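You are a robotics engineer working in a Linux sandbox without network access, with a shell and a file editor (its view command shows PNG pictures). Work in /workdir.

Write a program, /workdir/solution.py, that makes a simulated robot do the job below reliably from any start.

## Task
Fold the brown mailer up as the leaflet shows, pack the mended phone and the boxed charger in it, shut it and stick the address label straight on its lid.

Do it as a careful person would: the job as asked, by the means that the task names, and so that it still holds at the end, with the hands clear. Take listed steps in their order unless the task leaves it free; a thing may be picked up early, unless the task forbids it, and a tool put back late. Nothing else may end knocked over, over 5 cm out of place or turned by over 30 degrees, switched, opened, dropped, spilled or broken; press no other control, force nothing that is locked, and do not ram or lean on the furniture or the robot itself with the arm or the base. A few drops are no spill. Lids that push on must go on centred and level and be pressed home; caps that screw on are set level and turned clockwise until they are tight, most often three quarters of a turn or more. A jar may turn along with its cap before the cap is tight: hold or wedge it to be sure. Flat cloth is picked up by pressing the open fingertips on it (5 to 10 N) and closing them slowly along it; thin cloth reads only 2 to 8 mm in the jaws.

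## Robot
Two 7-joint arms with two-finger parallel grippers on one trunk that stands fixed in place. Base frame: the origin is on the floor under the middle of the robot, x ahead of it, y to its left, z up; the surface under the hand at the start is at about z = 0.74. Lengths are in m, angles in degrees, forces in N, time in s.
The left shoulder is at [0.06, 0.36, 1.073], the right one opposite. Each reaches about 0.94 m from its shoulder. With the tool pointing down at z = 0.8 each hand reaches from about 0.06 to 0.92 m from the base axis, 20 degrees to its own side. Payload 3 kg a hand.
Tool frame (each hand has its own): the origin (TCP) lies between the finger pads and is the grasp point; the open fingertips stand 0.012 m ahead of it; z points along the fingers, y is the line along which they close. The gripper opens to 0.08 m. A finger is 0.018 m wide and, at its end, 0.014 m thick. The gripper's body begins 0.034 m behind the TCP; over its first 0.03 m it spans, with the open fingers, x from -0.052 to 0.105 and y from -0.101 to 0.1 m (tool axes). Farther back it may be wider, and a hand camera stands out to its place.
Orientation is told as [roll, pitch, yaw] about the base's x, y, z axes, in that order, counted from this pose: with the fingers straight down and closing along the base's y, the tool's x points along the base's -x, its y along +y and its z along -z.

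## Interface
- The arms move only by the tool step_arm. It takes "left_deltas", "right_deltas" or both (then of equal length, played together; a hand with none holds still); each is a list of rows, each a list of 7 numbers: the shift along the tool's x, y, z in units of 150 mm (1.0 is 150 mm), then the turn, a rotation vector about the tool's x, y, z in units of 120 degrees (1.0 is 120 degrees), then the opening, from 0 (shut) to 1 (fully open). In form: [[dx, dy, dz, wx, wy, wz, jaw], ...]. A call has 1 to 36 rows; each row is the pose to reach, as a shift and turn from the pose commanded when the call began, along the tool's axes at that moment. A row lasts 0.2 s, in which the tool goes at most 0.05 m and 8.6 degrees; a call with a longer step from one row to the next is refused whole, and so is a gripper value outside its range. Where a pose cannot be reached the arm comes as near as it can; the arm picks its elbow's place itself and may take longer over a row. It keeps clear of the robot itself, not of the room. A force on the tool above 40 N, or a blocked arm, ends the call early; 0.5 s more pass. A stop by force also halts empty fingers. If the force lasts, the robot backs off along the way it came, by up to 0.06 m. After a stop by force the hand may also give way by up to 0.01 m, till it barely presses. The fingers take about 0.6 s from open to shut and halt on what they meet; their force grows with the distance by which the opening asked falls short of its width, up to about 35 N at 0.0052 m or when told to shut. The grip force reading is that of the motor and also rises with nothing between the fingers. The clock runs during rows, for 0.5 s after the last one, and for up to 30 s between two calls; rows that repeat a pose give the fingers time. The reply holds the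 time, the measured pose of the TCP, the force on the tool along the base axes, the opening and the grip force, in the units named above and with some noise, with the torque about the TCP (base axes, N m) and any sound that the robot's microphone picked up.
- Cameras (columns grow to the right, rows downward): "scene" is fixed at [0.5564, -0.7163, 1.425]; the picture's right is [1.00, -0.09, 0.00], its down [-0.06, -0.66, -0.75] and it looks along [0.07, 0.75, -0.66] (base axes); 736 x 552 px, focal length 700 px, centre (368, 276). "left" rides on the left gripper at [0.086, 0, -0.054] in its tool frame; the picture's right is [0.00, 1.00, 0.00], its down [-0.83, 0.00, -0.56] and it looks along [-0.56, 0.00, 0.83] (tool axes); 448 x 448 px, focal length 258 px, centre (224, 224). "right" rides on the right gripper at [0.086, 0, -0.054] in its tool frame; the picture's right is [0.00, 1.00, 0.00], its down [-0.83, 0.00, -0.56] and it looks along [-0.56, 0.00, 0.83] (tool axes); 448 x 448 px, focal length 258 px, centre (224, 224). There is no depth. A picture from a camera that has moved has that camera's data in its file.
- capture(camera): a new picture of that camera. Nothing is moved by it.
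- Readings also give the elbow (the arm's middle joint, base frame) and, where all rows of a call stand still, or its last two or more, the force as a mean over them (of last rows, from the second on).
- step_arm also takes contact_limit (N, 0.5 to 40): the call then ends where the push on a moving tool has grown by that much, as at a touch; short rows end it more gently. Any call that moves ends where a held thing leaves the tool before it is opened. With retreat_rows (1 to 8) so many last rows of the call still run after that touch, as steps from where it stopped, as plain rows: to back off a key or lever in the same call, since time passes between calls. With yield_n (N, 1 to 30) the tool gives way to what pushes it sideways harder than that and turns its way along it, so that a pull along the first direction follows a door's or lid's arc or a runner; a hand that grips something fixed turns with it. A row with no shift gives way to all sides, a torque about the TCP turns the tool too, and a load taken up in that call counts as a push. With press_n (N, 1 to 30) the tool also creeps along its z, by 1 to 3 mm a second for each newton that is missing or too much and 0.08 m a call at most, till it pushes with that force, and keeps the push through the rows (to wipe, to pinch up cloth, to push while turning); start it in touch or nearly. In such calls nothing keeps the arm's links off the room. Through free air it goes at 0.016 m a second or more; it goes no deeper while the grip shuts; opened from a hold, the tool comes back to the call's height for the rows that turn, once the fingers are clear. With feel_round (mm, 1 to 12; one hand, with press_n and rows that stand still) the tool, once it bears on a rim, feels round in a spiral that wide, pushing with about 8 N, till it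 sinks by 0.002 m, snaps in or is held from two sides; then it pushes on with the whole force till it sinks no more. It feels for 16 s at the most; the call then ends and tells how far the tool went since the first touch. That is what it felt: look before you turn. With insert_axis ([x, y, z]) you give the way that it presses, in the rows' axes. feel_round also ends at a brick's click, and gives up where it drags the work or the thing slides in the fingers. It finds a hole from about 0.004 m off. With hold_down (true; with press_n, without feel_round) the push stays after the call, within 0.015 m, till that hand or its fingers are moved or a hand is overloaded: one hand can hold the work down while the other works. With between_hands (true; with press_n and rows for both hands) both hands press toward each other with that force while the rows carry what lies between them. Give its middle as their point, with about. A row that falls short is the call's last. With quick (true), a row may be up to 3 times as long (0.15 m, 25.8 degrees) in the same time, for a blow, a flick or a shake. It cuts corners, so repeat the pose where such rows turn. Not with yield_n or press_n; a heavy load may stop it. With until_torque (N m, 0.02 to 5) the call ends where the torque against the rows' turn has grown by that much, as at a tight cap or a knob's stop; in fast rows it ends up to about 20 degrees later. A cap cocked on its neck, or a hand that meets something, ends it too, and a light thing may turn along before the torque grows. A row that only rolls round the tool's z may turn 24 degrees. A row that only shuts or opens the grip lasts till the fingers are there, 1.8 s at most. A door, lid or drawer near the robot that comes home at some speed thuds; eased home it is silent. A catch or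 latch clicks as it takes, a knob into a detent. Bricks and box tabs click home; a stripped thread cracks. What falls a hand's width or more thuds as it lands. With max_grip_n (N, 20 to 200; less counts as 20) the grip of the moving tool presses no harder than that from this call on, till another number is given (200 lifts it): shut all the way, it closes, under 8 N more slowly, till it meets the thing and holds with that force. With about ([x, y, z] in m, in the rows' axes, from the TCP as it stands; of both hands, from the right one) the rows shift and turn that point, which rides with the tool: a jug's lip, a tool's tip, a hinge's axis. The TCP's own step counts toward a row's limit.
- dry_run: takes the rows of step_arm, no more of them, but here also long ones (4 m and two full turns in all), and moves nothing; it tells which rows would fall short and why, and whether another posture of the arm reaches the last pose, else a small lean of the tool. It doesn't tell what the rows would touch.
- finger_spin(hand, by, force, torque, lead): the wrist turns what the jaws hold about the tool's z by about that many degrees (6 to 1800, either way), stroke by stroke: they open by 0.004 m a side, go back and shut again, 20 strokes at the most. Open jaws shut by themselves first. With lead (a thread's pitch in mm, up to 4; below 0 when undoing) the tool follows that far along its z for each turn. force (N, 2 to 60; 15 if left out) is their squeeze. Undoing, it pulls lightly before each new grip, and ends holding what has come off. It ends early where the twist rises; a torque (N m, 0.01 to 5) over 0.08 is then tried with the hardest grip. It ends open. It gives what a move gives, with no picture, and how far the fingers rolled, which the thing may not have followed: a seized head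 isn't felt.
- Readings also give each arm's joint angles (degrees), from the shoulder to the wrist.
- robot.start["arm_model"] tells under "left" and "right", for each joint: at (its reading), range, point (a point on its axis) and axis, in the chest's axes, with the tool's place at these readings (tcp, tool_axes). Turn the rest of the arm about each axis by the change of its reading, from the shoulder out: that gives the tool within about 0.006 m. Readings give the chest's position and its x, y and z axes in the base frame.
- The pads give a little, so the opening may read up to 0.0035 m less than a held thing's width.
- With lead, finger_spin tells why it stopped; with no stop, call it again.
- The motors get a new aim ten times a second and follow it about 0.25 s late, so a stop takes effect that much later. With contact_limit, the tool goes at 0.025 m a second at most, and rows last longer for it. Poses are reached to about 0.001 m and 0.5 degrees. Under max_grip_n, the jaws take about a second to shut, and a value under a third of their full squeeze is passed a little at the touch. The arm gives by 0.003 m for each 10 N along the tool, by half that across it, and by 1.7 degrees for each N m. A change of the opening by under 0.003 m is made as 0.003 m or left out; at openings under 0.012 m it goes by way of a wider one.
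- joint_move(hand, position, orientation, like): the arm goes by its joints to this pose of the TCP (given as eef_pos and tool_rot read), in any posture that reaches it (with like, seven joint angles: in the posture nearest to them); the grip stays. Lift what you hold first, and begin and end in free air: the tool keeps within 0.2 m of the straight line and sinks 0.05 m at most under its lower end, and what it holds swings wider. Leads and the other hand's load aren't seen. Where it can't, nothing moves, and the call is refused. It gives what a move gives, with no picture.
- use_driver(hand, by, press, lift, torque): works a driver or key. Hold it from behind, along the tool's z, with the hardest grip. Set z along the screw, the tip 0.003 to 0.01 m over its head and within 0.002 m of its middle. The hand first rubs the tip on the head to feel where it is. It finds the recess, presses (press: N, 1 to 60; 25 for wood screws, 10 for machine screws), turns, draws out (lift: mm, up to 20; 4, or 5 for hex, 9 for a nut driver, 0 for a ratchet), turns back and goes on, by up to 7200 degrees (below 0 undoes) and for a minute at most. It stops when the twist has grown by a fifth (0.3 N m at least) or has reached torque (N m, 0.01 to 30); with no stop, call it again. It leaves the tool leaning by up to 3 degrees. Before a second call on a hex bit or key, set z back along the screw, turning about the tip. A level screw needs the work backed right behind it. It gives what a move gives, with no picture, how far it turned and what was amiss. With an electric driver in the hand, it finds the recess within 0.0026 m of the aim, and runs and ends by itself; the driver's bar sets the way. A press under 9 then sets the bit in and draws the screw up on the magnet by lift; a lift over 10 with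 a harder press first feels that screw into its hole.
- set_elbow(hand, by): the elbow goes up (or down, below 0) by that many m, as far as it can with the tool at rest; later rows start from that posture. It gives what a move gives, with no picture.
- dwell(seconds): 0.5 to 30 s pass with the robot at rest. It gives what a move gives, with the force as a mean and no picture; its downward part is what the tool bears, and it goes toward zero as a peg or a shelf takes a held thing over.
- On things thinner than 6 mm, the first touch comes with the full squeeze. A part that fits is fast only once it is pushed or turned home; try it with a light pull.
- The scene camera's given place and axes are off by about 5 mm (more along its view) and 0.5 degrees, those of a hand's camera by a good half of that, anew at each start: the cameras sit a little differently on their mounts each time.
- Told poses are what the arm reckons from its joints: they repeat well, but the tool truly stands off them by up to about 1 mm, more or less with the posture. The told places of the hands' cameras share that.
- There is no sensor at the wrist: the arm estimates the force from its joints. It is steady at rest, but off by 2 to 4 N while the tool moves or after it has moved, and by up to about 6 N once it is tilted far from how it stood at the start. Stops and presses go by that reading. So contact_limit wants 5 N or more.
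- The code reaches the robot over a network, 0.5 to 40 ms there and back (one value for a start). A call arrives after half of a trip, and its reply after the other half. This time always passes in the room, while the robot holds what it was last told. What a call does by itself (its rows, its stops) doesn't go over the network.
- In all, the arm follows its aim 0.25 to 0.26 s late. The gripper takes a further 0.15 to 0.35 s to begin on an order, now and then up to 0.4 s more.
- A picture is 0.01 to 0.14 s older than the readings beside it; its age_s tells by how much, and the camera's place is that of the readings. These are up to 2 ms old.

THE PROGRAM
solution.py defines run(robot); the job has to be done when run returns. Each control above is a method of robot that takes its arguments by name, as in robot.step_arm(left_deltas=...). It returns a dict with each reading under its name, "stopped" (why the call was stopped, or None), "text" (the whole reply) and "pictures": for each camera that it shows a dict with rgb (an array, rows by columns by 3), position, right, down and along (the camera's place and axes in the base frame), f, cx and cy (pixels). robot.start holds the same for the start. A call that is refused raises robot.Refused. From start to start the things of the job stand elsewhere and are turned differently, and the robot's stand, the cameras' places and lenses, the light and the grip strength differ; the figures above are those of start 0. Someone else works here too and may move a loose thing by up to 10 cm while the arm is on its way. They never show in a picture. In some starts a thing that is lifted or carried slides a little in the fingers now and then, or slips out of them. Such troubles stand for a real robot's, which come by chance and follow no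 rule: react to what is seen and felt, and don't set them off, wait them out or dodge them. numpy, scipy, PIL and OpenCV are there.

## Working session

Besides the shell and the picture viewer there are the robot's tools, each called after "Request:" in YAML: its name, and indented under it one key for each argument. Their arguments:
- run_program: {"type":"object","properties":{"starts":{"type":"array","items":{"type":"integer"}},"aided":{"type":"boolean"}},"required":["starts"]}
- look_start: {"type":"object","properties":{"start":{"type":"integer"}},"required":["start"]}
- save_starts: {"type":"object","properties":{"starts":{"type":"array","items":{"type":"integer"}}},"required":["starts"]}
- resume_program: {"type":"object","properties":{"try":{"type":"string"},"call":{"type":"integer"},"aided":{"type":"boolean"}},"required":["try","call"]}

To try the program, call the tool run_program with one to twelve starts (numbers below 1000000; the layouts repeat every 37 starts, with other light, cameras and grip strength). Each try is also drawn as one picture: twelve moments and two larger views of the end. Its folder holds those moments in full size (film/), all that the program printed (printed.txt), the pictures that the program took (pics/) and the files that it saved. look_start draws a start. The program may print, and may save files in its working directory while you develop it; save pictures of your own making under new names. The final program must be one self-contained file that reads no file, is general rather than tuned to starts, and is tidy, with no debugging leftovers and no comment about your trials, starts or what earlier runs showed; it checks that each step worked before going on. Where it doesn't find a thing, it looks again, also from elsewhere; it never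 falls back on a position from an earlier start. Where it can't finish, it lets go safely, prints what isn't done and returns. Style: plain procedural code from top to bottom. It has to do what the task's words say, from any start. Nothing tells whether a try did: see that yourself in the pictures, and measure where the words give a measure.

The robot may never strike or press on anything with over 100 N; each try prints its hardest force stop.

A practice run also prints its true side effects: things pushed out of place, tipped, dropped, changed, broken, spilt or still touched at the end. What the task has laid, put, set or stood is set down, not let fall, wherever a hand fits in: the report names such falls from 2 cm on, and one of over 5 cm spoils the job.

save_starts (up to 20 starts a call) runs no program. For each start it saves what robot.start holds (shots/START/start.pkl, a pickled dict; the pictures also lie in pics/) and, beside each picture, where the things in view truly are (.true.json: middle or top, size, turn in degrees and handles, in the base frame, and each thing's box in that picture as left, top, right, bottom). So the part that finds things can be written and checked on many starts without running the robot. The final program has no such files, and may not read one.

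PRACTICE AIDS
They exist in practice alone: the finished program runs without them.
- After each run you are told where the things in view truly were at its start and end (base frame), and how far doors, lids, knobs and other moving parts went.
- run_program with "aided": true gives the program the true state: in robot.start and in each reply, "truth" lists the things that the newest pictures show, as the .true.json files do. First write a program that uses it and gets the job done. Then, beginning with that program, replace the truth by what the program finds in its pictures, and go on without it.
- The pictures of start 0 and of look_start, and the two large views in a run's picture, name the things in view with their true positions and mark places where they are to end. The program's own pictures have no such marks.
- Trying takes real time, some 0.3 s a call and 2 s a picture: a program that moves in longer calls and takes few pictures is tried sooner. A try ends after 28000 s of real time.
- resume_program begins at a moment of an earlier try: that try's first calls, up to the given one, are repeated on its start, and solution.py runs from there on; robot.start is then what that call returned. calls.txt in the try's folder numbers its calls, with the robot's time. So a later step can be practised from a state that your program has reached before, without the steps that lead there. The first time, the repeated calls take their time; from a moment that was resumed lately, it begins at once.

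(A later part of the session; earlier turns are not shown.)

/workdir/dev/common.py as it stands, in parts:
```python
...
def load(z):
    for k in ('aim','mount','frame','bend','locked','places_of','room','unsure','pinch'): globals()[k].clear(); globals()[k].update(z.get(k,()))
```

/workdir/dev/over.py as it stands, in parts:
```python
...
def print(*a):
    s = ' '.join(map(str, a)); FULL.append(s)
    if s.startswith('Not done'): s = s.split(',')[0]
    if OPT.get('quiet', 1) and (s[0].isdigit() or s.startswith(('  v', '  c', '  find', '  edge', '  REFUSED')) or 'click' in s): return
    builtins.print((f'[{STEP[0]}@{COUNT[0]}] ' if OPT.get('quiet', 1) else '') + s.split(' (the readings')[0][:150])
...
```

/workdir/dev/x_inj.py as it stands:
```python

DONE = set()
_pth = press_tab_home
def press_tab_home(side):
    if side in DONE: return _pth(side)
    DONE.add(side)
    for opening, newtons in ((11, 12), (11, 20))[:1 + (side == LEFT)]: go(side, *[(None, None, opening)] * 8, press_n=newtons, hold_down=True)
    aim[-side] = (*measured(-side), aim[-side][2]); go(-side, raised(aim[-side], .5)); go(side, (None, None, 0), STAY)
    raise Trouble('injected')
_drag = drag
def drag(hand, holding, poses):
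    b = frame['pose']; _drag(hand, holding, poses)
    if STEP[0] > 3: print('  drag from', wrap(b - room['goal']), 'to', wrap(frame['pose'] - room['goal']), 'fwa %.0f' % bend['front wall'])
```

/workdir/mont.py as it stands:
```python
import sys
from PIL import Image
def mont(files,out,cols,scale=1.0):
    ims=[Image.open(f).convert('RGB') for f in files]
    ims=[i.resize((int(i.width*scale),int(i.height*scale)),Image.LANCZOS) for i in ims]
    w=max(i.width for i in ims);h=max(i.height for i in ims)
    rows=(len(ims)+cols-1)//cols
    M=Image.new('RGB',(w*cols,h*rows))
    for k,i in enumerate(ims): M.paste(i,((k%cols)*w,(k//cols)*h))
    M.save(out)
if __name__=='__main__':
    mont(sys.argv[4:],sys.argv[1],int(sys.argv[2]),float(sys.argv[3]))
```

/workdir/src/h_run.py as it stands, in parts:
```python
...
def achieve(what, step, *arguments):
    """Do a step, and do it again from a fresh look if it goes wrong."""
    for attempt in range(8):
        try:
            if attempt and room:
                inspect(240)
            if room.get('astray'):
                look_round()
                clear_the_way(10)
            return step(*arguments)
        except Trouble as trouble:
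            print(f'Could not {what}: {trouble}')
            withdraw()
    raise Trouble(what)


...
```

```bash
cd /workdir; cat src/d_find.py
```

```text
# ---------------------------------------------------------------- finding things

PHONE = dict(name='phone', size=(49, 116, 17), bite=8, colour=GREEN, least=.2,
             marks=[(border(42, 106, 17), GREEN, 1), (border(84, 150), GREEN, -.5), (border(84, 150), BLUE, -1)])
CHARGER = dict(name='charger', size=(52, 74, 19), bite=7, colour=BLUE, least=.52,
               marks=[(patch((-21, 21), (20, 33), 19), BLUE, 1), (patch((-21, 21), (-32, 10), 19), BLUE, .7),
                      (border(44, 66, 19), BRIGHT, .4), (border(80, 102), BLUE, -1), (border(80, 102), BRIGHT, -.3)])
LABEL = dict(name='label', size=(58, 76, 0), colour=BRIGHT, least=.72,
             marks=[(border(52, 70), BRIGHT, 1), (patch((-50, 50), (46, 96), 0, 20), DARK, .5),
                    (block((-50, -36, 36, 50), (2, 15, 30), [0]), DARK, .5)], floor=75)
STUCK_LABEL = dict(name='label', size=(58, 76, 0), colour=BRIGHT, least=.55, floor=62,
                   marks=[(border(52, 70), BRIGHT, 1), (border(68, 86), BROWN, 1), (border(52, 70), BROWN, -1)])
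MAT = dict(name='mat', least=.06, marks=[(border(158, 278, 12, 25), BLUE, 1), (border(194, 314, 0, 25), BLUE, -1)])
BENCH = (600, 0), (290, 540)


def body(thing, pose):
    width, length, height = thing['size']
    return placed(block((-width / 2, width / 2), (-length / 2, length / 2), vec(0, height) + thing.get('floor', 0)), pose)


def find(views, thing, around, span, strictness=1):
    """Pose of a thing that lies within a span of a place, or None."""
    marks = [(points + (0, 0, thing.get('floor', 0)), colour, weight) for points, colour, weight in thing['marks']]
    pose, score = search(views, marks, around, span, 8, np.arange(0, 360, 15))
    if score < strictness * thing['least']:
        return None
    if 'size' not in thing:
        return pose
    return fit(views, thing['colour'], lambda values: [[project(view, body(thing, values))] for view in views],
               pose, (4, 4, 4), (4, 3, 3))[0]


def search_mailer(views, around, span, yaws):
    rng = np.random.default_rng(0)
    corners = [solid[rng.integers(len(solid), size=(int(np.ptp(solid, axis=0).sum() / 14), 3))] for solid in mailer_solids(bend)]
    marks = [(np.concatenate(corners).mean(1), BROWN, 1)]
    if not bend:
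        middle = vec(600, 0, 0)
        apart = distance_from(shade([placed(solid, middle) for solid in mailer_solids(bend)]))
        marks.append((GRID[abs(apart - 16) < 2][::4] - placed((0, 0, 0), middle), BROWN, -.7))
    return search(views, marks, around, span, 16, yaws)[0]


def calibrate(views):
    """Find the flat mailer and, from the several views of it, how the cameras sit on their mounts."""
    def outlines(values):
        solids = [placed(solid, values) for solid in mailer_solids(bend)]
        return [[project(view, solid, values[3:9] if view['hand'] == LEFT else values[9:]) for solid in solids] for view in views]
    values, found = fit(views, BROWN, outlines, np.r_[frame['pose'], np.zeros(12)], [30, 30, 10] + [3, 3, 3, .35, .35, .35] * 2)
    if found > .7:
        set_frame(values[:3])
        mount.update({LEFT: values[3:9], RIGHT: values[9:]})
    return found > .7


def fit_mailer(views, pose, angles):
    """The share of the mailer's rim that the views show, its pose and the angles of its panels."""
    loose = [panel for panel in angles if panel not in locked]
    def outlines(values):
        solids = [placed(solid, values) for solid in mailer_solids({**angles, **dict(zip(loose, values[3:]))})]
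        return [[project(view, solid) for solid in solids] for view in views]
    values, found = fit(views, BROWN, outlines, [*pose, *map(angles.get, loose)], [10, 10, 5] + [5] * len(loose))
    return found, values[:3], {**angles, **dict(zip(loose, values[3:]))}


def search_bend(views, pose, angles, panel):
    def solids(angle):
        return [placed(solid, pose) for solid in mailer_solids({**angles, panel: angle})]
    lowest = -110 if panel == 'lid' else -45 if panel[0] == 'front ear' else 0
    return best_cover(views, BROWN, solids, np.arange(lowest, 131, 5), angles.get(panel, 0))


def measure_mailer(views):
    """Bring the mailer's frame and angles up to date. Tells whether the views showed it well."""
    def starting_from(pose, angles):
        if unsure:
            pose = fit_mailer(views, pose, angles)[1]
            for panel in filter(unsure.__contains__, PANELS):
                angles = {**angles, panel: search_bend(views, pose, angles, panel)}
        return fit_mailer(views, pose, angles)
    pose = frame['pose']
    results = [starting_from(pose, bend)]
    if results[0][0] < .7:
        results.append(starting_from(search_mailer(views, pose, (128, 128), pose[2] + np.arange(-50, 51, 10)), bend))
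        if 'back wall' in bend and 'back wall' not in locked:
            results += [starting_from(pose, {**bend, 'base': tipped, 'back wall': tipped}) for tipped in (20, 30, 40, 50)]
    found, pose, angles = max(results, key=lambda result: result[0])
    if found > .55:
        set_frame(pose)
        bend.update(angles)
        unsure.clear()
    return found > .55


# ---------------------------------------------------------------- room on the table

CELL, CORNER = 4, vec(200, -640)
GRID = np.dstack(np.meshgrid(CORNER[0] + CELL * np.arange(210), CORNER[1] + CELL * np.arange(320), [TABLE], indexing='ij'))


def shade(solids):
    """The cells of the table under some convex solids."""
    mask = np.zeros(GRID.shape[:2], np.uint8)
    for solid in solids:
        cv2.fillConvexPoly(mask, cv2.convexHull(np.int32((solid[:, 1::-1] - CORNER[::-1]) / CELL * 16)), 1, shift=4)
    return mask


def distance_from(mask):
    """For each cell, how far it lies outside of the masked ones."""
    return CELL * (cv2.distanceTransform(1 - mask, cv2.DIST_L2, 5) - cv2.distanceTransform(mask, cv2.DIST_L2, 5))


def crowding(distances, points, places, yaw, margin):
    """For each place of a thing, how badly its points intrude on the margin round obstacles."""
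    spots = np.asarray(places, float)[:, None, :2] + placed(points, (0, 0, yaw))[:, :2]
    return (np.maximum(margin - sample(distances, (spots - CORNER)[..., ::-1] / CELL, -99), 0) ** 2).sum(1)


def map_table(views, mat):
    """Note the table's front edge, and the cells taken by the mat, the feeder and the stands at the back."""
    feeder = placed(block((-62, 62), (-18, 106), (0, 75)), places_of['label'])
    low = [] if mat is None else [placed(block((-85, 85), (-145, 145), (0, 14)), mat)]
    known = [feeder, *low, *[body(thing, places_of[thing['name']]) for thing in (PHONE, CHARGER, LABEL)]]
    known += [placed(solid, frame['pose']) for solid in mailer_solids(bend)]
    lines = seen = rim = 0
    for view in views:
        pixels = project(view, GRID)
        unclear = view['hidden'] | cv2.dilate(cover(view, [project(view, solid) for solid in known]), np.ones((13, 13), np.uint8))
        clear = sample(unclear, pixels, 1) == 0
        sharp = abs(cv2.GaussianBlur(view['logs'], (0, 0), 1) - cv2.GaussianBlur(view['logs'], (0, 0), 2.5)).max(2)
        lines += clear * cv2.dilate(np.uint8(sample(sharp, pixels) > .03), np.ones((3, 3), np.uint8))
        seen += clear
        brown = sample(tint(view, BROWN), pixels)
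        rim += (clear * np.clip(2 * brown - np.roll(brown, 3, 0) - np.roll(brown, -3, 0), -.2, .2)).sum(1)
    edge = rim[:100].argmax()
    lines[:edge + 80] = 0
    _, labels, stats, _ = cv2.connectedComponentsWithStats(np.uint8(lines > seen / 2))
    stands = np.uint8((labels > 0) & (stats[:, 2:4].max(1) > 10)[labels])
    room.update(edge=GRID[edge, 0, 0] - 6, tall=np.maximum.accumulate(stands) | shade([feeder, body(LABEL, places_of['label'])]), low=shade(low))


def rims(*rectangles):
    """Points on the rims of rectangles (left, right, front, back)."""
    return np.concatenate([border(x1 - x0, y1 - y0, 0, 20) + ((x0 + x1) / 2, (y0 + y1) / 2, 0) for x0, x1, y0, y1 in rectangles])


# what the flat mailer and the hands sweep while it is folded: near the table, and below the feeder's top
LOW_SWEEP = [(-242, 242, -56, 56), (-140, 140, -145, -56), (-172, 172, 56, 107), (-128, 128, 107, 190), (-75, 75, 190, 252)]
HIGH_SWEEP = [(-264, 264, -160, 120), (264, 344, -20, 20), (-344, -264, -75, -35), (-215, 215, 120, 205)]
PIVOT = vec(0, 45, 0)


def plan_work_pose():
    """Where the mailer, with its front to the robot, has room to be folded and is within easy reach."""
    floor, tall = distance_from(room['low'] | room['tall']), distance_from(room['tall'])
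    places, options = block(np.arange(490, 700, 5), np.arange(-160, 161, 5)), []
    for yaw in range(-106, -73, 4):
        support = places[:, 0] + placed([(30, -138, 0)], (0, 0, yaw))[0, 0] - room['edge']
        costs = (crowding(floor, rims(*LOW_SWEEP), places, yaw, 20) + crowding(tall, rims(*HIGH_SWEEP), places, yaw, 20)
                 + 30 * np.minimum(support, 0) ** 2 + (yaw + 90) ** 2 + (places[:, 0] - 490) / 2 + (places[:, 1] + 20) ** 2 / 100)
        options.append((costs.min(), *places[costs.argmin()], yaw))
    return vec(*min(options)[1:])


def first_ear_sweep(side, camera):
    """Where the hands come down to fold a back ear: near the table, and below the feeder's top."""
    reach = sorted((73 + 110 * sin(camera), 73 - 55 * sin(camera)))
    return [rims(*rectangles) * (side, 1, 1) for rectangles in (
        [(130, 175, 60, 86), (-245, -120, -48, 48)],
        [(-50, 260, 40, 106), (30, 180, *reach), (-245, -160, -22, 22), (-170, -90, -104, 104)])]


def overreach(hand, places):
    """How far places lie outside of the ring that a hand reaches with ease."""
    return np.maximum(abs(np.hypot(places[..., 0] - 60, places[..., 1] + 360 * hand) - 550) - 200, 0)


def plan_first_ear():
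    """The hand, the back ear and the bearing of the hand's camera that suit the mailer as it lies."""
    floor, tall = distance_from(room['low'] | room['tall']), distance_from(room['tall'])
    place, yaw, options = [frame['pose']], frame['pose'][2], []
    for hand, side, camera in itertools.product(NAME, NAME, (-90, 90)):
        low, high = first_ear_sweep(side, camera)
        ear, pinned, wrist = world((side * 150, 73, 0)), world((-side * 128, 0, 0)), world((-side * 177, 0, 0))
        cost = crowding(floor, low, place, yaw, 8)[0] + crowding(tall, high, place, yaw, 12)[0]
        cost += 30 * sum(min(point[0] - room['edge'] - margin, 0) ** 2 for point, margin in ((ear, 5), (pinned, 33 * abs(sin(yaw - 90)))))
        cost += max(150 - hand * (pinned[1] - ear[1]), 0) ** 2 / 50 + abs(outward(hand, yaw + camera) + 30)
        cost += overreach(hand, ear) ** 2 + overreach(-hand, wrist) ** 2
        options.append((cost + 10 * (hand == LEFT), hand, side, camera))
    return min(options)[1:]


def slide_poses(start, goal):
    """Poses of the mailer on its way: first shifted, then turned about its middle."""
    begin, end, swing = placed(PIVOT, start), placed(PIVOT, goal), wrap(goal[2] - start[2])
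    middle = end - vec(min(abs(swing) / 4, 15), 0, 0)
    way = [(begin + share * (middle - begin), start[2]) for share in np.linspace(0, 1, 5)]
    way += [(middle, start[2] + share * swing) for share in np.linspace(0, 1, 2 + int(abs(swing) / 10))[1:]] + [(end, start[2] + swing)]
    return [vec(*(pivot - spin(yaw) @ PIVOT)[:2], yaw) for pivot, yaw in way]


def grip_bearing(yaw):
    """Bearing of the left hand's camera when it holds a thing across its width."""
    return wrap(yaw - 45, 180) + 135


def needed_cells():
    """The cells that must be clear of loose things for the mailer to be brought to its place and folded."""
    solids = [placed(solid, pose) for pose in slide_poses(frame['pose'], room['goal']) for solid in mailer_solids({})]
    solids += [placed(rims(rectangle), room['goal']) for rectangle in LOW_SWEEP]
    return shade(solids + [placed(block(plan_first_ear()[1] * vec(130, 175), (60, 86), [0]), frame['pose'])])


def from_finished_box():
    return distance_from(shade([placed(block((-110, 110), (-55, 170), [0]), room['goal'])]))


HAND = rims((-52, 104, -20, 20), (-28, 28, -100, 100))
FINGERS = rims((-9, 9, -48, 48))


def in_the_way(thing, margin):
    """Whether a thing lies where the mailer is moved or folded, or too near the finished box to be taken."""
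    (width, length, _), pose = thing['size'], places_of[thing['name']]
    return (crowding(distance_from(needed_cells()), border(width, length), [pose], pose[2], margin)
            + crowding(from_finished_box(), HAND, [pose], grip_bearing(pose[2]), margin - 10))[0] > 0


def plan_parking(thing):
    """A pose of the thing that is out of the way and where the left hand can take it again."""
    (width, length, _), pose = thing['size'], places_of[thing['name']]
    other = PHONE if thing is CHARGER else CHARGER
    neighbour = places_of[other['name']]
    taken = np.maximum.accumulate(room['low'], 1) | room['tall'] | shade([body(other, neighbour), placed(FINGERS * 1.1, neighbour + (0, 0, 90))])
    around, beside = distance_from(needed_cells()), distance_from(taken)
    above = np.minimum(distance_from(room['tall']), from_finished_box())
    outline, places, options = border(length, width, 0, 20), block(np.arange(330, 900, 6), np.arange(0, 460, 6)), []
    for bearing in range(50, 225, 10):
        swing = bearing - grip_bearing(pose[2])
        front = places[:, 0] + placed(outline, (0, 0, bearing))[:, 0].min() - room['edge']
        costs = (crowding(around, outline, places, bearing, 14) + 10 * crowding(around, outline, places, bearing, 4)
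                 + 20 * crowding(beside, np.r_[outline, FINGERS], places, bearing, 6)
                 + crowding(above, HAND, places, bearing, 2) + 20 * np.minimum(front - 10, 0) ** 2 + overreach(LEFT, places) ** 2
                 + np.linalg.norm(places - pose[:2], axis=1) / 20 + abs(swing) / 20 - np.minimum(places[:, 1], 300) / 8)
        options.append((costs.min(), *places[costs.argmin()], pose[2] + swing))
    return vec(*min(options)[1:])
```

```bash
cd /workdir; P=runs/082_start204/pics; Q=runs/082_start206/pics; python3 mont.py view/a.png 4 0.75 $P/531_left.png $P/543_left.png $P/548_left.png $P/552_left.png $P/556_left.png $P/566_left.png $P/567_right.png $Q/604_left.png $Q/610_right.png $Q/621_left.png $Q/622_right.png $Q/625_left.png
```

```text
(no output)
```

View /workdir/view/a.png

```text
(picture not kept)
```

```bash
cd /workdir; cat src/g_lid.py
```

```text
# ---------------------------------------------------------------- the lid

def on_lid(angle, along, out=0, x=0):
    """Point that far along the lid from its crease and that far off its inner face. The angle is 0 upright, 90 shut."""
    return vec(x, 52.4 - along * sin(angle) - out * cos(angle), 59.5 + along * cos(angle) - out * sin(angle))


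def grip_flap(side, holding):
    """Slide the fingers over a flap and shut them. holding(opening, back) is the hand's pose."""
    travel(side, holding(36, 35), 240)
    go(side, holding(36, 0), step=10)
    jaws(side, 0)
    check(gap(side) > 1, 'the flap is not in the fingers')


def roll_wing(side):
    def holding(angle, opening=0, back=0):
        return at(side, on_lid(bend['lid'], 63, 32 * sin(angle), 79.5 + 32 * cos(angle)), -angle, (25, -angle), opening=opening, back=back)
    start = bend.get(('wing', side), 0)
    grip_flap(side, lambda *fingers: holding(start, *fingers))
    go(side, *[holding(a) for a in np.linspace(start, 112, 15)], *[STAY] * 10)
    go(side, *[holding(a) for a in range(104, 59, -8)])
    jaws(side, 24)
    go(side, holding(64, 24, 50))


def squeeze_wing(side):
    """Slide the open fingers over the wing's crease from the side and shut them on wing and lid."""
    def astride(x, opening):
        return at(side, on_lid(bend['lid'], 59, opening / 3 - .5, x), 0, (70, 0), opening=opening)
    travel(side, astride(130, 36), 240)
    go(side, astride(64, 36), astride(64, 24), STAY, STAY, astride(53, 22), *[astride(53, opening) for opening in (16, 11, 7, 5)], *[STAY] * 8, step=7)
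    go(side, *[astride(53, opening) for opening in (12, 22, 32, 32)], astride(125, 32), step=10)


def fold_wing(side):
    """Fold a wing flat on the lid, so that it springs back to square."""
    pin_wall_top(-side)
    unsure.add(('wing', side))
    if bend.get(('wing', side), 0) < 50:
        roll_wing(side)
    squeeze_wing(side)
    verify({('wing', side): 95}, 10, 240)


def swing_lid(far, rest, *pin_place):
    """Take the lid by its tuck flap to (angle of the lid, lean of the flap), and let go of it where it will rest."""
    side, start = nearer_hand(), (bend['lid'], bend['lid'] + bend.get('tuck', 0))
    def holding(lid, lean, opening=0, back=0):
        return at(side, on_lid(lid, 99.7, x=25) + 26 * vec(0, -sin(lean), cos(lean)), 0, (lean, -90), opening=opening, back=back)
    pin_wall_top(-side, *pin_place)
    grip_flap(side, lambda *fingers: holding(*start, *fingers))
    unsure.update(('lid', 'tuck'))
    go(side, *[holding(*angles) for angles in np.linspace(start, far, 22)], *[STAY] * 14)
    go(side, *[holding(*angles) for angles in np.linspace(far, rest, 8)])
    jaws(side, 36)
    go(side, holding(*rest, 36, 50))


def bend_lid_back():
    """Crease the tuck flap, and with that bend the lid back out of the way."""
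    swing_lid((-106, 20), (-62, 10))
    verify({'lid': -62, 'tuck': 70}, 16, 240)


def stand_lid_up():
    swing_lid((18, 73), (4, 68), -44, 25)
    verify({'lid': 3, 'tuck': 66}, 14, 240)


def shut_lid():
    """Draw the lid forward, clamp the tuck flap under it, steer that behind the front wall and press the lid home."""
    def on_top(angle):
        return on_lid(angle, np.interp(angle, (0, 52), (84, 68)), -1.5, 40)
    def holding(angle, lean=0, opening=80):
        return at(RIGHT, on_top(angle), 0, (lean, -90), (0, -opening / 2), opening)
    def clamp(angle, tuck):
        span = on_top(angle) - on_lid(angle, 99.7 + 30 * cos(tuck) + 1.5 * sin(tuck), 30 * sin(tuck) - 1.5 * cos(tuck), 40)
        return holding(angle, np.degrees(np.arctan2(span[2], span[1])), np.linalg.norm(span))
    pin(LEFT, at(LEFT, (92.5, 0, 61), 0, (40, 0), opening=60), 18)
    unsure.update(('lid', 'tuck'))
    start = min(bend['lid'], 52) - 7
    travel(RIGHT, holding(start), 240)
    go(RIGHT, *[holding(a) for a in np.linspace(start, 52, 16)])
    go(RIGHT, *[clamp(52, tuck) for tuck in range(55, 121, 5)], *[STAY] * 3)
    go(RIGHT, *[clamp(a, 120) for a in range(54, 65, 2)], *[holding(*p) for p in np.linspace((65, 28, 33), (70, 16, 34), 5)], STAY, STAY)
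    go(RIGHT, *[holding(*p) for p in np.linspace((70, 16, 34), (73, 8, 80), 8)])
    go(RIGHT, *[holding(a, 8) for a in (75, 77, 80, 83, 86, 87, 88, 89, 90, 91)], *[STAY] * 25)
    go(RIGHT, raised(aim[RIGHT], 60), step=10)
    bend['tuck'] = 90
    verify({'lid': 90}, 4, 200)


# ---------------------------------------------------------------- the label

def holding_label(pose, y, z, tilt, opening=0, slant=0, shift=(0, 0, 0)):
    """The right hand's pose with its lower fingertip at a point of the middle line of a label that lies at that pose.

    tilt: how far the hand leans along the label; slant and shift: how it is turned and set off in the label's plane.
    """
    square = spin(pose[2]) @ turn((1, 0, 0), tilt) @ spin(-180) @ DOWN
    rotation = square @ turn((0, 1, 0), slant)
    return placed((0, y, z), pose) - square @ shift - rotation @ vec(0, opening / 2, 12), rotation, opening


def label_on_feeder():
    known = places_of['label']
    middle = placed((0, 10, 75), known)
    point_camera(RIGHT, middle + vec(0, -25, 210), middle, -90)
    pose = find([look(RIGHT)], LABEL, known, (40, 40))
    return None if pose is None or abs(wrap(pose[2] - known[2])) > 30 else pose


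def take_label(pose):
    """Lift the label's free end with one finger, pinch it and peel the label off the feeder.

    The nearer the feeder stands to the shoulder, the less the hand can lean back and the more it has to lean inward.
    """
    def fingertip(y, z, opening=0):
        return holding_label(pose, y, z + 9 * sin(slant), tilt, opening, slant)
    distance = np.linalg.norm(pose[:2] - (60, -360))
    cramped = np.interp(distance, (400, 480), (1, 0))
    slant, clear = cramped * np.interp(pose[1], (-460, -400), (0, 20)), (10 + max(480 - distance, 0), 160)
    for tilt in (np.interp(distance, (380, 440, 580), (30, 40, 47)), 30, 21):
        under = min(22, 13 * cos(tilt) / sin(tilt))
        wide = min(80, (under + 8) / sin(tilt))
        over = fingertip(-46, 115 - 15 * cramped, wide)
        if cross(RIGHT, *fingertip(*clear, wide)[:2]):
            go(RIGHT, over, fingertip(-46, 75 - under, wide), STAY, step=14, exact=False)
            if not fell_short():
                break
            go(RIGHT, over, fingertip(*clear, wide), exact=False)
    else:
        raise Trouble('the label is out of reach')
    pushed_back = (pose - places_of['label']) @ spin(pose[2])[:, 1]
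    y = -28 - np.clip(pushed_back - 7, 0, 8)
    go(RIGHT, fingertip(y, 75 - under, wide), fingertip(y, 76, wide), *[fingertip(-28, 76, opening) for opening in np.linspace(wide, 12, 12)], step=3)
    pinch.update(slant=slant, shift=vec(0, 0, 0))
    jaws(RIGHT, 0)
    peeled = tilt - 30 * (1 - cramped), 0, 35 * cramped
    go(RIGHT, holding_label(pose, -8 + 8 * cramped, 125 - 15 * cramped, tilt, 0, slant + 10 * cramped),
       holding_label(pose, 10 + 35 * cramped, 155 - 15 * cramped, *peeled), step=4, exact=False)
    go(RIGHT, holding_label(pose, *clear, *peeled), step=15, exact=False)


def measure_pinch():
    """Show the fingers to the left camera and note how the label sticks out of them. Tells whether it is there."""
    travel(RIGHT, at(RIGHT, (10, -15, 153), 90, (50, 0)), 200)
    view, (place, rotation) = look(LEFT), measured(RIGHT)
    def outlines(values):
        corners = block((-29, 29), [0], (-14, 62)) + (values[0], 0, values[1])
        return [[project(view, place + 12 * rotation[:, 2] + corners @ (rotation @ turn((0, 1, 0), -values[2])).T)]]
    guesses = block((-8, 0, 8), (0, 8), pinch['slant'] + vec(-12, 0, 12))
    values, found = max((fit([view], BRIGHT, outlines, guess, (5, 5, 8)) for guess in guesses), key=lambda result: result[1])
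    if found > .5:
        pinch.update(slant=values[2], shift=vec(values[0], 0, values[1]))
    return found > .5


def lay_label():
    """Lay the label on the lid from its far end on, hold it there and draw the fingers out."""
    def holding(laid, opening=0, by=(0, 0, 0)):
        point = vec(0, 36 - laid - (62 - laid) * sin(55), 62 + (62 - laid) * cos(55)) + by
        return holding_label(vec(*world((22 + point[0], 0, 0))[:2], frame['pose'][2]), *point[1:], 55, opening, **pinch)
    def pressing(back):
        return at(LEFT, (-22, 26, 72), 50, (38, 40), (9, 0), back=back)
    travel(RIGHT, holding(0, 0, (0, 2, 24)), 170)
    confirm(LEFT)
    go(RIGHT, holding(0, 0, (0, 2, 24)), holding(0, 0, (0, 2, 14)), step=8)
    go(RIGHT, holding(0, 0, (0, 1, 3)), holding(5), holding(38), step=2)
    travel(LEFT, pressing(60), 190)
    go(LEFT, pressing(0), STAY, step=12)
    touch_down(LEFT, 22, 6)
    hold_down(LEFT, 10)
    go(RIGHT, holding(38, 8, (0, -2, -1)), STAY, STAY)
    go(RIGHT, holding(38, 8, (0, -14, -2)), holding(38, 8, (0, -37, -2)), step=2)
    go(RIGHT, holding(38, 8, (60, -45, 80)))


def label_on_lid():
    """The label's place and turn in the mailer's frame, or None."""
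    inspect(190)
    pose = find([look(hand) for hand in NAME], STUCK_LABEL, frame['pose'], (56, 56))
    return None if pose is None else vec(*local(placed((0, 0, 0), pose))[:2], wrap(pose[2] - frame['pose'][2], 180))


def stick_label():
    if pinch and label_on_lid() is not None:
        return
    if not (pinch and measure_pinch()):
        pose = label_on_feeder()
        if pose is None and not pinch:
            locate(LABEL)
        check(pose is not None, 'the label is not on the feeder')
        if not pinch:
            places_of['label'] = pose
        take_label(pose)
        check(measure_pinch(), 'the label is not in the fingers')
    lay_label()
    check(label_on_lid() is not None, 'the label is not on the lid')


def press_label():
    overlook(LEFT)
    travel(RIGHT, at(RIGHT, (22, 28, 76), 0))
    for y in (28, 9, -10, -28):
        go(RIGHT, at(RIGHT, (22, y, 78), 0), at(RIGHT, (22, y, 70), 0), step=8)
        touch_down(RIGHT, 20, 6)
        go(RIGHT, *[STAY] * 5, press_n=10)
        go(RIGHT, raised(aim[RIGHT], 20), step=8)
        aim[RIGHT] = (*measured(RIGHT), 0)
    pose = label_on_lid()
    check(pose is not None and np.all(abs(pose - (22, 0, 0)) < (20, 10, 6)), 'the label does not lie straight on the lid')
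```

```bash
cd /workdir; grep -l "not in the fingers" runs/*/printed.txt | while read f; do echo $(dirname $f | xargs basename) $(grep -h "not in the fingers" $f | sed 's/Could not //; s/ is not in the fingers//' | tr '\n' ';' | cut -c1-200); done | grep -v "flap\|label" | tail -40; cat lg.py | head -40; cat dev/over.py | head -120
```

```text
057_start0 make room: the charger;
058_start2 [1@39] make room: the charger;
066_start11 [1@44] make room: the charger;
068_start23 [20@593] pack the phone: the phone;
069_start36 [19@534] pack the charger: the charger;
075_start43 make room: the charger;
075_start68 pack the phone: the phone;
077_start75 [1@40] make room: the charger;
077_start80 [1@43] make room: the charger;
077_start99 [19@503] pack the charger: the charger;
082_start203 make room: the phone;pack the charger: the charger;
082_start204 pack the charger: the charger;
082_start206 pack the charger: the charger;
082_start207 make room: the charger;
#!/usr/bin/env python3
"""lg.py run start from to : calls in the mailer's frame"""
import sys,glob,pickle,numpy as np
d=glob.glob(f'/workdir/runs/{sys.argv[1]}_start{sys.argv[2]}')[0]
S,L,C=pickle.load(open(d+'/log.pkl','rb'))
a,b=int(sys.argv[3]),int(sys.argv[4]); hands=sys.argv[5] if len(sys.argv)>5 else 'lr'
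fr=[l['frame'] for l in L if l['n']<=a+12 and l['frame'] is not None][-1]
c,s=np.cos(np.radians(fr[2])),np.sin(np.radians(fr[2])); A=np.array([[c,-s,0],[s,c,0],[0,0,1]]); O=np.array([fr[0],fr[1],740])
I=lambda v:','.join(f'{x:.0f}' for x in v)
print('frame',fr.round(1))
for n,k,r in C:
    if a<=n<=b: print(n,k[:5],f"{r['clock']:.0f}",*[f"{h[0]}[{I((np.array(r[h+'_eef_pos'])*1000-O)@A)}] F[{I(np.array(r[h+'_wrist_force'])@A)}] g{r[h+'_finger_gap']*1000:.0f}" for h in('left','right') if h[0] in hands],(r['stopped'] or '')[:30])


# ======== practice overlay
import pickle, base64, zlib, time
np.set_printoptions(precision=1, suppress=True, linewidth=200)
import builtins
FULL = []
def print(*a):
    s = ' '.join(map(str, a)); FULL.append(s)
    if s.startswith('Not done'): s = s.split(',')[0]
    if OPT.get('quiet', 1) and (s[0].isdigit() or s.startswith(('  v', '  c', '  find', '  edge', '  REFUSED')) or 'click' in s): return
    builtins.print((f'[{STEP[0]}@{COUNT[0]}] ' if OPT.get('quiet', 1) else '') + s.split(' (the readings')[0][:150])
TRUTH = {}; LOG = []; CALLS = []; COUNT = [OPT.get('call', 0)]; STEP = [-1]; T0 = time.time()
class Counted:
    def __init__(s, r): s.r = r; s.start = r.start; s.Refused = r.Refused
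    def __getattr__(s, k):
        f = getattr(s.r, k)
        def g(**kw):
            COUNT[0] += 1
            try: out = f(**kw)
            except s.Refused as why: print('  REFUSED', k, kw.get('hand'), str(why)[:90]); raise
            for l in out.get('text', '').split('\n'):
                if 'heard' in l or 'out of reach' in l: print('  @%d' % COUNT[0], l[:170])
            if k != 'capture': CALLS.append((COUNT[0], k, {a: b for a, b in out.items() if a not in ('pictures', 'truth')}))
            if out.get('stopped') and 'as much as was asked' not in out['stopped'] and frame:
                for h in (NAME if 'held thing' not in out['stopped'] else ()):
                    print(f"  STOP@{COUNT[0]} {NAME[h][0]} tcp[{I(local(vec(*out[NAME[h] + '_eef_pos']) * 1000))}] F[{I(vec(*out[NAME[h] + '_wrist_force']) @ frame['axes'])}] q[{I(out[NAME[h] + '_joint angles'])}]")
                if OPT.get('strict') and 'held thing' not in out['stopped']:
                    for c in ('scene', 'left', 'right'): s.capture(camera=c)
            if k == 'capture':
                TRUTH.update({t['name']: t for t in out.get('truth') or []})
                LOG.append(dict(n=COUNT[0], step=STEP[0], cam=kw['camera'], truth=out.get('truth'), frame=frame.get('pose'), bend=dict(bend), locked=set(locked), mount=dict(mount), reading={a: b for a, b in reading.items() if a not in ('pictures', 'truth', 'arm_model', 'text')}))
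            return out
        return g
def tname(p): return 'brown mailer ' + {'tuck': 'tuck flap'}.get(p, p) if isinstance(p, str) else f"brown mailer {NAME[p[1]]} {p[0].replace('wing', 'lid wing')}"
def sname(p): return (p[0] + p.split()[-1][:2] if ' ' in p else p[:2]) if isinstance(p, str) else NAME[p[1]][0] + sname(p[0])
def tpose(n): t = TRUTH.get(n); return None if t is None else vec(t['centre'][0] * 1000, t['centre'][1] * 1000, t['yaw'])
def I(v): return ','.join(f'{x:.0f}' for x in v)
LAST = {}
_measure = measure_mailer
def measure_mailer(views):
    ok = _measure(views); t = tpose('brown mailer'); s = ''
    if t is not None:
        e = frame['pose'] - t; e[2] = wrap(e[2])
        if abs(e).max() > 1.3 or not ok: s += f' ERR{e.round(1)}' + ('' if ok else ' LOST')
        if TRUTH['brown mailer']['tilt'] > 1: s += f" tilt{TRUTH['brown mailer']['tilt']}"
    for p in PANELS:
        a = TRUTH.get(tname(p), {}).get('now')
        if a is None: continue
        if abs(a - bend.get(p, 0)) > 7: s += f' {sname(p)}={a:.0f}({bend.get(p, 0):.0f})'
        elif abs(a - LAST.get(p, 0)) > 4: s += f' {sname(p)}={a:.0f}'
        else: continue
        LAST[p] = a
    if s: print('  ' + ('c' if len(views) == 1 else 'v') + s)
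    TRUTH.clear(); return ok
_find = find
def find(views, thing, around, span, *k):
    p = _find(views, thing, around, span, *k); t = tpose({'phone': 'mended phone', 'charger': 'boxed charger', 'label': 'address label', 'mat': 'parts rest'}[thing['name']])
    if p is None: print('  NOT FOUND', thing['name'], t, round(SCORE[0], 2))
    elif t is not None:
        e = p - t; e[2] = wrap(e[2], 180)
        print('  find', thing['name'][:2], f'{SCORE[0]:.2f}', 'ERR%s' % e if abs(e).max() > (8 if thing is MAT else 2.5) else '')
    return p
def state(tag='', cams=('right', 'left')):
    TRUTH.clear()
    for c in cams: robot.capture(camera=c)
    t = tpose('brown mailer'); A = ' '.join(f"{sname(p)}={TRUTH[tname(p)]['now']:.1f}" for p in PANELS if tname(p) in TRUTH and sname(p) in OPT.get('show', '').split())
    F = ' '.join(f"{NAME[h][0].upper()}[{I(vec(*reading[NAME[h] + '_wrist_force']) @ frame['axes'])}]g{gap(h):.0f}" for h in NAME)
    if 'address label' in TRUTH and STEP[0] > 22: L = TRUTH['address label']; A += f" lab[{I((vec(*L['centre']) * 1000 - placed((0, 0, 75), places_of['label'])) @ spin(places_of['label'][2]))}]/{L['tilt']:.0f}"
    print('  v' if OPT.get('hush') else '   ', tag, A, '' if t is None else f"d={I(local(vec(*t[:2], 740))[:2])},{wrap(t[2] - frame['pose'][2]):.0f} t{TRUTH['brown mailer']['tilt']}", F); TRUTH.clear()
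_go = go
def go(hand, *way, **o):
    import inspect as ins
    try: return _go(hand, *way, **o)
    finally:
        fs = [f for f in ins.stack(0)[1:5] if f.function not in ('go', 'jaws')]
        if fs and fs[0].function in OPT.get('trace', '').split(): state(f'{fs[0].function[:7]}:{fs[0].lineno}', OPT.get('cams', ('right', 'left')))
_search = search; SCORE = [0]
def search(*a):
    r = _search(*a); SCORE[0] = r[1]; return r
_pinch = measure_pinch
def measure_pinch():
    r = _pinch(); t = TRUTH.get('address label'); p, R = measured(RIGHT); print('  v pinch', r, pinch, t and (vec(*t['centre']) * 1000 - p) @ R); return r
_onlid = label_on_lid
def label_on_lid():
    r = _onlid(); print('  v label', r); return r
SAVED = ('aim', 'mount', 'frame', 'bend', 'locked', 'places_of', 'room', 'unsure', 'pinch'); STATES = {}
_achieve = achieve
def achieve(what, step, *a):
    STEP[0] += 1
    if STEP[0] < OPT.get('first', 0) or STEP[0] in OPT.get('skip', ()): return
    if STEP[0] > OPT.get('last', 99): raise Trouble('end')
    if STEP[0] == OPT.get('first', 0) and 'state' in OPT:
        z = pickle.loads(zlib.decompress(base64.b64decode(OPT['state'])))
        for k in SAVED: globals()[k].clear(); globals()[k].update(z.get(k, ()))
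        reading.update(z['reading']); LAST.update(bend)
    STATES[STEP[0]] = COUNT[0], pickle.dumps({**{k: globals()[k] for k in SAVED}, 'reading': {a: b for a, b in reading.items() if a not in ('pictures', 'truth', 'arm_model')}})
    print(f'{STEP[0]}@{COUNT[0]} {what}')
    try: _achieve(what, step, *a)
    finally:
        pickle.dump((STATES, LOG, CALLS), open('log.pkl', 'wb'))
    if step is survey: print('  edge', room['edge'], 'goal', room['goal'], 'err', wrap(frame['pose'] - tpose('brown mailer')) if 'brown mailer' in TRUTH else '')
_withdraw = withdraw; FAILS = [0]
def withdraw():
    FAILS[0] += 1
    if FAILS[0] >= OPT.get('strict', 99):
        print('   T', ' '.join(f"{sname(p)}={t['now']:.0f}" for t in sum([robot.capture(camera=c).get('truth') or [] for c in ('scene',)], []) for p in PANELS if tname(p) == t['name'] and abs(t['now']) > 2))
        for c in ('left', 'right'): robot.capture(camera=c)
        raise Trouble('strict')
    _withdraw()
_run = run
def run(r):
    try: _run(Counted(r))
    finally: print(f'real {time.time() - T0:.0f} s'); open('full.txt', 'w').write('\n'.join(FULL))
```

```bash
cd /workdir; cat > dev/t_slip.py <<'E'
import sys,pickle,numpy as np
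for run,s,n in (('058',2,39),('066',11,44),('068',23,593),('069',36,534),('077',75,40),('077',80,43),('077',99,503)):
    S,L,C=pickle.load(open(f'/workdir/runs/{run}_start{s}/log.pkl','rb'))
    print('==',run,s)
    for k,kind,r in C:
        if n-5<=k<=n:
            print(k,kind[:5],f"{r['clock']:.1f}",(np.array(r['left_eef_pos'])*1000-(0,0,740)).round(0),'g',round(r['left_finger_gap']*1000,1),'F',r['left_finger_force'],(r['stopped'] or '')[:90],[l[:80] for l in r['text'].split('\n') if 'heard' in l or 'sound' in l])
E
python3 dev/t_slip.py
```

```text
== 058 2
34 joint 60.2 [673.  97. 200.] g 60.6 F 0.2  []
35 step_ 62.3 [673.  97.  92.] g 79.8 F 0.0  []
37 step_ 64.1 [674.  98.  43.] g 66.8 F 0.0  []
38 step_ 65.8 [674.  97.  22.] g 66.8 F 0.0  []
39 step_ 67.7 [674.  98.  21.] g 0.0 F 15.1  []
== 066 11
39 joint 91.3 [802.  62. 200.] g 60.5 F 0.1  []
40 step_ 93.5 [802.  62.  94.] g 79.9 F 0.2  []
42 step_ 95.3 [802.  62.  46.] g 67.0 F 0.0  []
43 step_ 97.0 [802.  63.  24.] g 67.0 F 0.0  []
44 step_ 98.7 [802.  63.  24.] g 0.0 F 23.6  []
== 068 23
588 step_ 1064.2 [691. 262.  43.] g 64.1 F 0.0  []
589 step_ 1065.9 [690. 262.  21.] g 64.1 F 0.0  []
590 step_ 1067.9 [691. 262.  21.] g 49.4 F 37.3  []
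591 step_ 1068.8 [690. 262.  51.] g 49.4 F 37.4  []
592 step_ 1071.2 [513. 237.  50.] g 0.0 F 0.0 stopped in row 9 (left hand): the held thing left the tool; the commanded pose is now the  []
593 step_ 1072.5 [463. 228.  51.] g 0.0 F 25.5  []
== 069 36
529 joint 953.8 [444. 239. 200.] g 80.1 F 0.1  []
530 step_ 955.9 [444. 238.  95.] g 80.1 F 0.0  []
532 step_ 957.7 [444. 241.  47.] g 67.1 F 0.0  []
533 step_ 960.5 [444. 241.  25.] g 67.1 F 0.1  []
534 step_ 962.0 [444. 242.  25.] g 0.0 F 16.1  []
== 077 75
35 joint 75.0 [827. 199. 200.] g 60.6 F 0.1  []
36 step_ 77.2 [826. 199.  94.] g 79.5 F 0.3  []
38 step_ 79.0 [826. 198.  47.] g 66.6 F 0.0  []
39 step_ 81.7 [827. 199.  25.] g 66.6 F 0.1  []
40 step_ 83.7 [827. 199.  25.] g 0.0 F 21.1  []
== 077 80
38 step_ 76.3 [696. 202.  47.] g 66.7 F 0.2  []
39 step_ 79.0 [697. 202.  25.] g 66.7 F 0.1  []
40 step_ 80.9 [697. 202.  25.] g 51.1 F 22.1  []
41 step_ 81.8 [696. 202.  54.] g 51.1 F 22.1  []
42 step_ 85.0 [600. 220.  55.] g 26.9 F 0.1 stopped in row 12 (left hand): the held thing left the tool; the commanded pose is now the []
43 step_ 88.8 [504. 240.  54.] g 0.0 F 12.4  []
== 077 99
498 step_ 926.6 [413. 336.  25.] g 51.1 F 19.8  []
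499 step_ 927.5 [413. 336.  54.] g 51.1 F 19.9  []
500 step_ 929.8 [527. 321.  54.] g 51.1 F 19.7  []
502 step_ 931.2 [530. 282.  98.] g 16.4 F 0.0 stopped in row 4 (left hand): the held thing left the tool; the commanded pose is now the  []
503 step_ 933.7 [539. 110.  98.] g 0.0 F 10.9  []
```

```bash
cd /workdir; sed -n '1,135p' src/f_fold.py; grep -n "def pin_wall_top" -A8 src/f_fold.py; cat mk.py; cat x_inj.py | head -30
```

```text
# ---------------------------------------------------------------- folding the tray

def pin(hand, pose, newtons=22, pull=0):
    """Press the fingertips on the mailer and keep them there."""
    travel(hand, raised(pose, 6))
    touch_down(hand, 18, 8)
    hold_down(hand, newtons, pull)
    bend.pop('base', None)
    confirm(-hand)


def pin_side(hand, side, x=128, lean=15):
    pin(hand, at(side, (x, 0, 3), 0, (lean, 0), (9, 0), 72))


def pin_wall_top(side, y=-30, lean=20):
    pin(side, at(side, (88, y, 62), -90, (lean, -90), (9, 46.5), 80), 22)


def feel_table(hand, pusher, out):
    """Bring a fingertip down just short of the table, and tell that height."""
    travel(hand, pusher(out, 8))
    floor = 8.6 - touch_down(hand, 14)
    room['astray'] = abs(floor) > 3.5
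    check(not room['astray'], 'something lies beside the mailer')
    go(hand, pusher(out, floor + 3))
    return floor


def kink(hand, pusher, length, floor, bite=3):
    """Break the crease of a flat panel by the friction of a fingertip on its free edge.

    pusher(out, z) is the hand's pose with the fingertip that far out from the crease and at that height.
    """
    go(hand, pusher(length + 8, floor + 3), step=12)
    go(hand, pusher(length + 6, floor), step=2)
    go(hand, pusher(length - bite, floor), step=1.5)
    go(hand, *[pusher((length - bite) * cos(a), floor + (length - bite) * sin(a)) for a in range(6, 61, 6)])
    go(hand, pusher(length + 12, length * .8), pusher(length + 12, floor + 14), step=15)


def stand_up(hand, panel, pusher, length, run_up=9):
    floor = feel_table(hand, pusher, length + run_up)
    unsure.add(panel)
    if bend.get(panel, 0) < 18:
        kink(hand, pusher, length, floor)
    go(hand, pusher(length + 8, floor + 4),
       *[pusher(length * cos(a) + 1.5 * sin(a), floor + max(4, length * sin(a) - 14)) for a in range(18, 91, 6)], step=15)


def fold_back_ear(hand, side, camera=-90):
    """Fold a back ear flat, so that it springs back to upright."""
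    def pusher(out, z):
        return at(side, (87.5 + out, 73, z), camera, finger=(0, -13 * sin(camera)))
    pin_side(-hand, -side)
    stand_up(hand, ('back ear', side), pusher, 47.5)
    go(hand, *[pusher(37 * cos(a), 3 + 37 * sin(a)) for a in range(110, 151, 10)], pusher(-45.5, 14), pusher(-47.5, 6))
    go(hand, pusher(-37, 30), pusher(-12, 60), pusher(12, 70))
    verify({('back ear', side): 88}, 14)


def fold_first_ear():
    clear_the_way()
    hand, room['handle'], camera = plan_first_ear()
    fold_back_ear(hand, room['handle'], camera)


def fold_second_ear():
    fold_back_ear(-room['handle'], -room['handle'])


def in_its_place(shift, swing):
    off = frame['pose'] - room['goal']
    return np.linalg.norm(off[:2]) < shift and abs(wrap(off[2])) < swing


def drag(hand, holding, poses):
    """Grip a panel, the hand's pose on it being holding(), and drag the mailer through poses."""
    travel(hand, (*holding()[:2], 45))
    jaws(hand, 0)
    check(gap(hand) > 1, 'the mailer is not in the fingers')
    way = []
    for pose in poses:
        set_frame(pose)
        way.append(raised(holding(), 2))
    go(hand, *way, holding(), step=20, swing=6)
    let_go(hand, 30)
    inspect()


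def slide_mailer():
    """Drag the mailer by its upright ear to where it is to be folded."""
    for _ in range(4):
        if in_its_place(5, 2.5):
            return
        clear_the_way()
        start = frame['pose']
        poses = [pose for pose in slide_poses(start, room['goal']) if abs(pose[2] - start[2]) < 115]
        hand = LEFT if np.mean([placed((room['handle'] * 87.5, 76, 0), pose)[1] for pose in poses]) > 0 else RIGHT
        camera = min((-90, 90), key=lambda camera: abs(outward(hand, (start[2] + poses[-1][2]) / 2 + camera) + 15))
        overlook(-hand)
        drag(hand, lambda: at(room['handle'], (87.5, 76, 16), camera), poses)
    raise Trouble('the mailer does not slide to its place')


def on_front_wall(side, opening=0):
    return at(side, (58, -55, 38), 0, (12, -30), opening=opening)


def slide_back():
    """Drag the mailer back by its front wall where the folding has pushed it out of its place."""
    if not in_its_place(10, 3):
        bend['front wall'] = 84
        drag(RIGHT, lambda: on_front_wall(RIGHT), [frame['pose'], room['goal']])


def before_front_wall(out, z):
    return at(RIGHT, (30, -51.5 - out, z), 0, finger=(0, -13))


def kink_front_wall():
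    pin(LEFT, at(LEFT, (38, 48, 3), 0, (22, 0), (9, 0), 80), 22, 10)
    unsure.add('front wall')
    kink(RIGHT, before_front_wall, 58, feel_table(RIGHT, before_front_wall, 67), bite=6)
    verify({'front wall': 35}, 20)


def fold_front_wall():
    """Press the front wall over as far as it goes, so that it springs back to upright."""
    def on_wall(angle, radius, drop=0):
        return before_front_wall(radius * cos(angle) + 1.5 * sin(angle), 1.5 + radius * sin(angle) - 1.5 * cos(angle) - drop)
    if bend['front wall'] > 89:
        return
18:def pin_wall_top(side, y=-30, lean=20):
19-    pin(side, at(side, (88, y, 62), -90, (lean, -90), (9, 46.5), 80), 22)
20-
21-
22-def feel_table(hand, pusher, out):
23-    """Bring a fingertip down just short of the table, and tell that height."""
24-    travel(hand, pusher(out, 8))
25-    floor = 8.6 - touch_down(hand, 14)
26-    room['astray'] = abs(floor) > 3.5
#!/usr/bin/env python3
"""mk.py final | mk.py "dict(opts)" [run step]: builds solution.py (with the practice overlay unless final)"""
import sys,glob,pickle,base64,zlib,py_compile
s=''.join(open(f).read() for f in sorted(glob.glob('/workdir/src/*.py')))
if sys.argv[1]!='final':
    o=eval(sys.argv[1])
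    if len(sys.argv)>2:
        d=glob.glob(f'/workdir/runs/{sys.argv[2]}*')[0]; n,z=pickle.load(open(d+'/log.pkl','rb'))[0][int(sys.argv[3])]
        o.update(first=int(sys.argv[3]),call=n,state=base64.b64encode(zlib.compress(z)).decode()); print('resume',d.split('/')[-1],n)
    s+=f'\n\nOPT = {o!r}\n'+open('/workdir/dev/over.py').read()+''.join(open('/workdir/dev/'+f).read() for f in o.get('extra','').split())
open('/workdir/solution.py','w').write(s); py_compile.compile('/workdir/solution.py',doraise=True)cat: x_inj.py: No such file or directory
```

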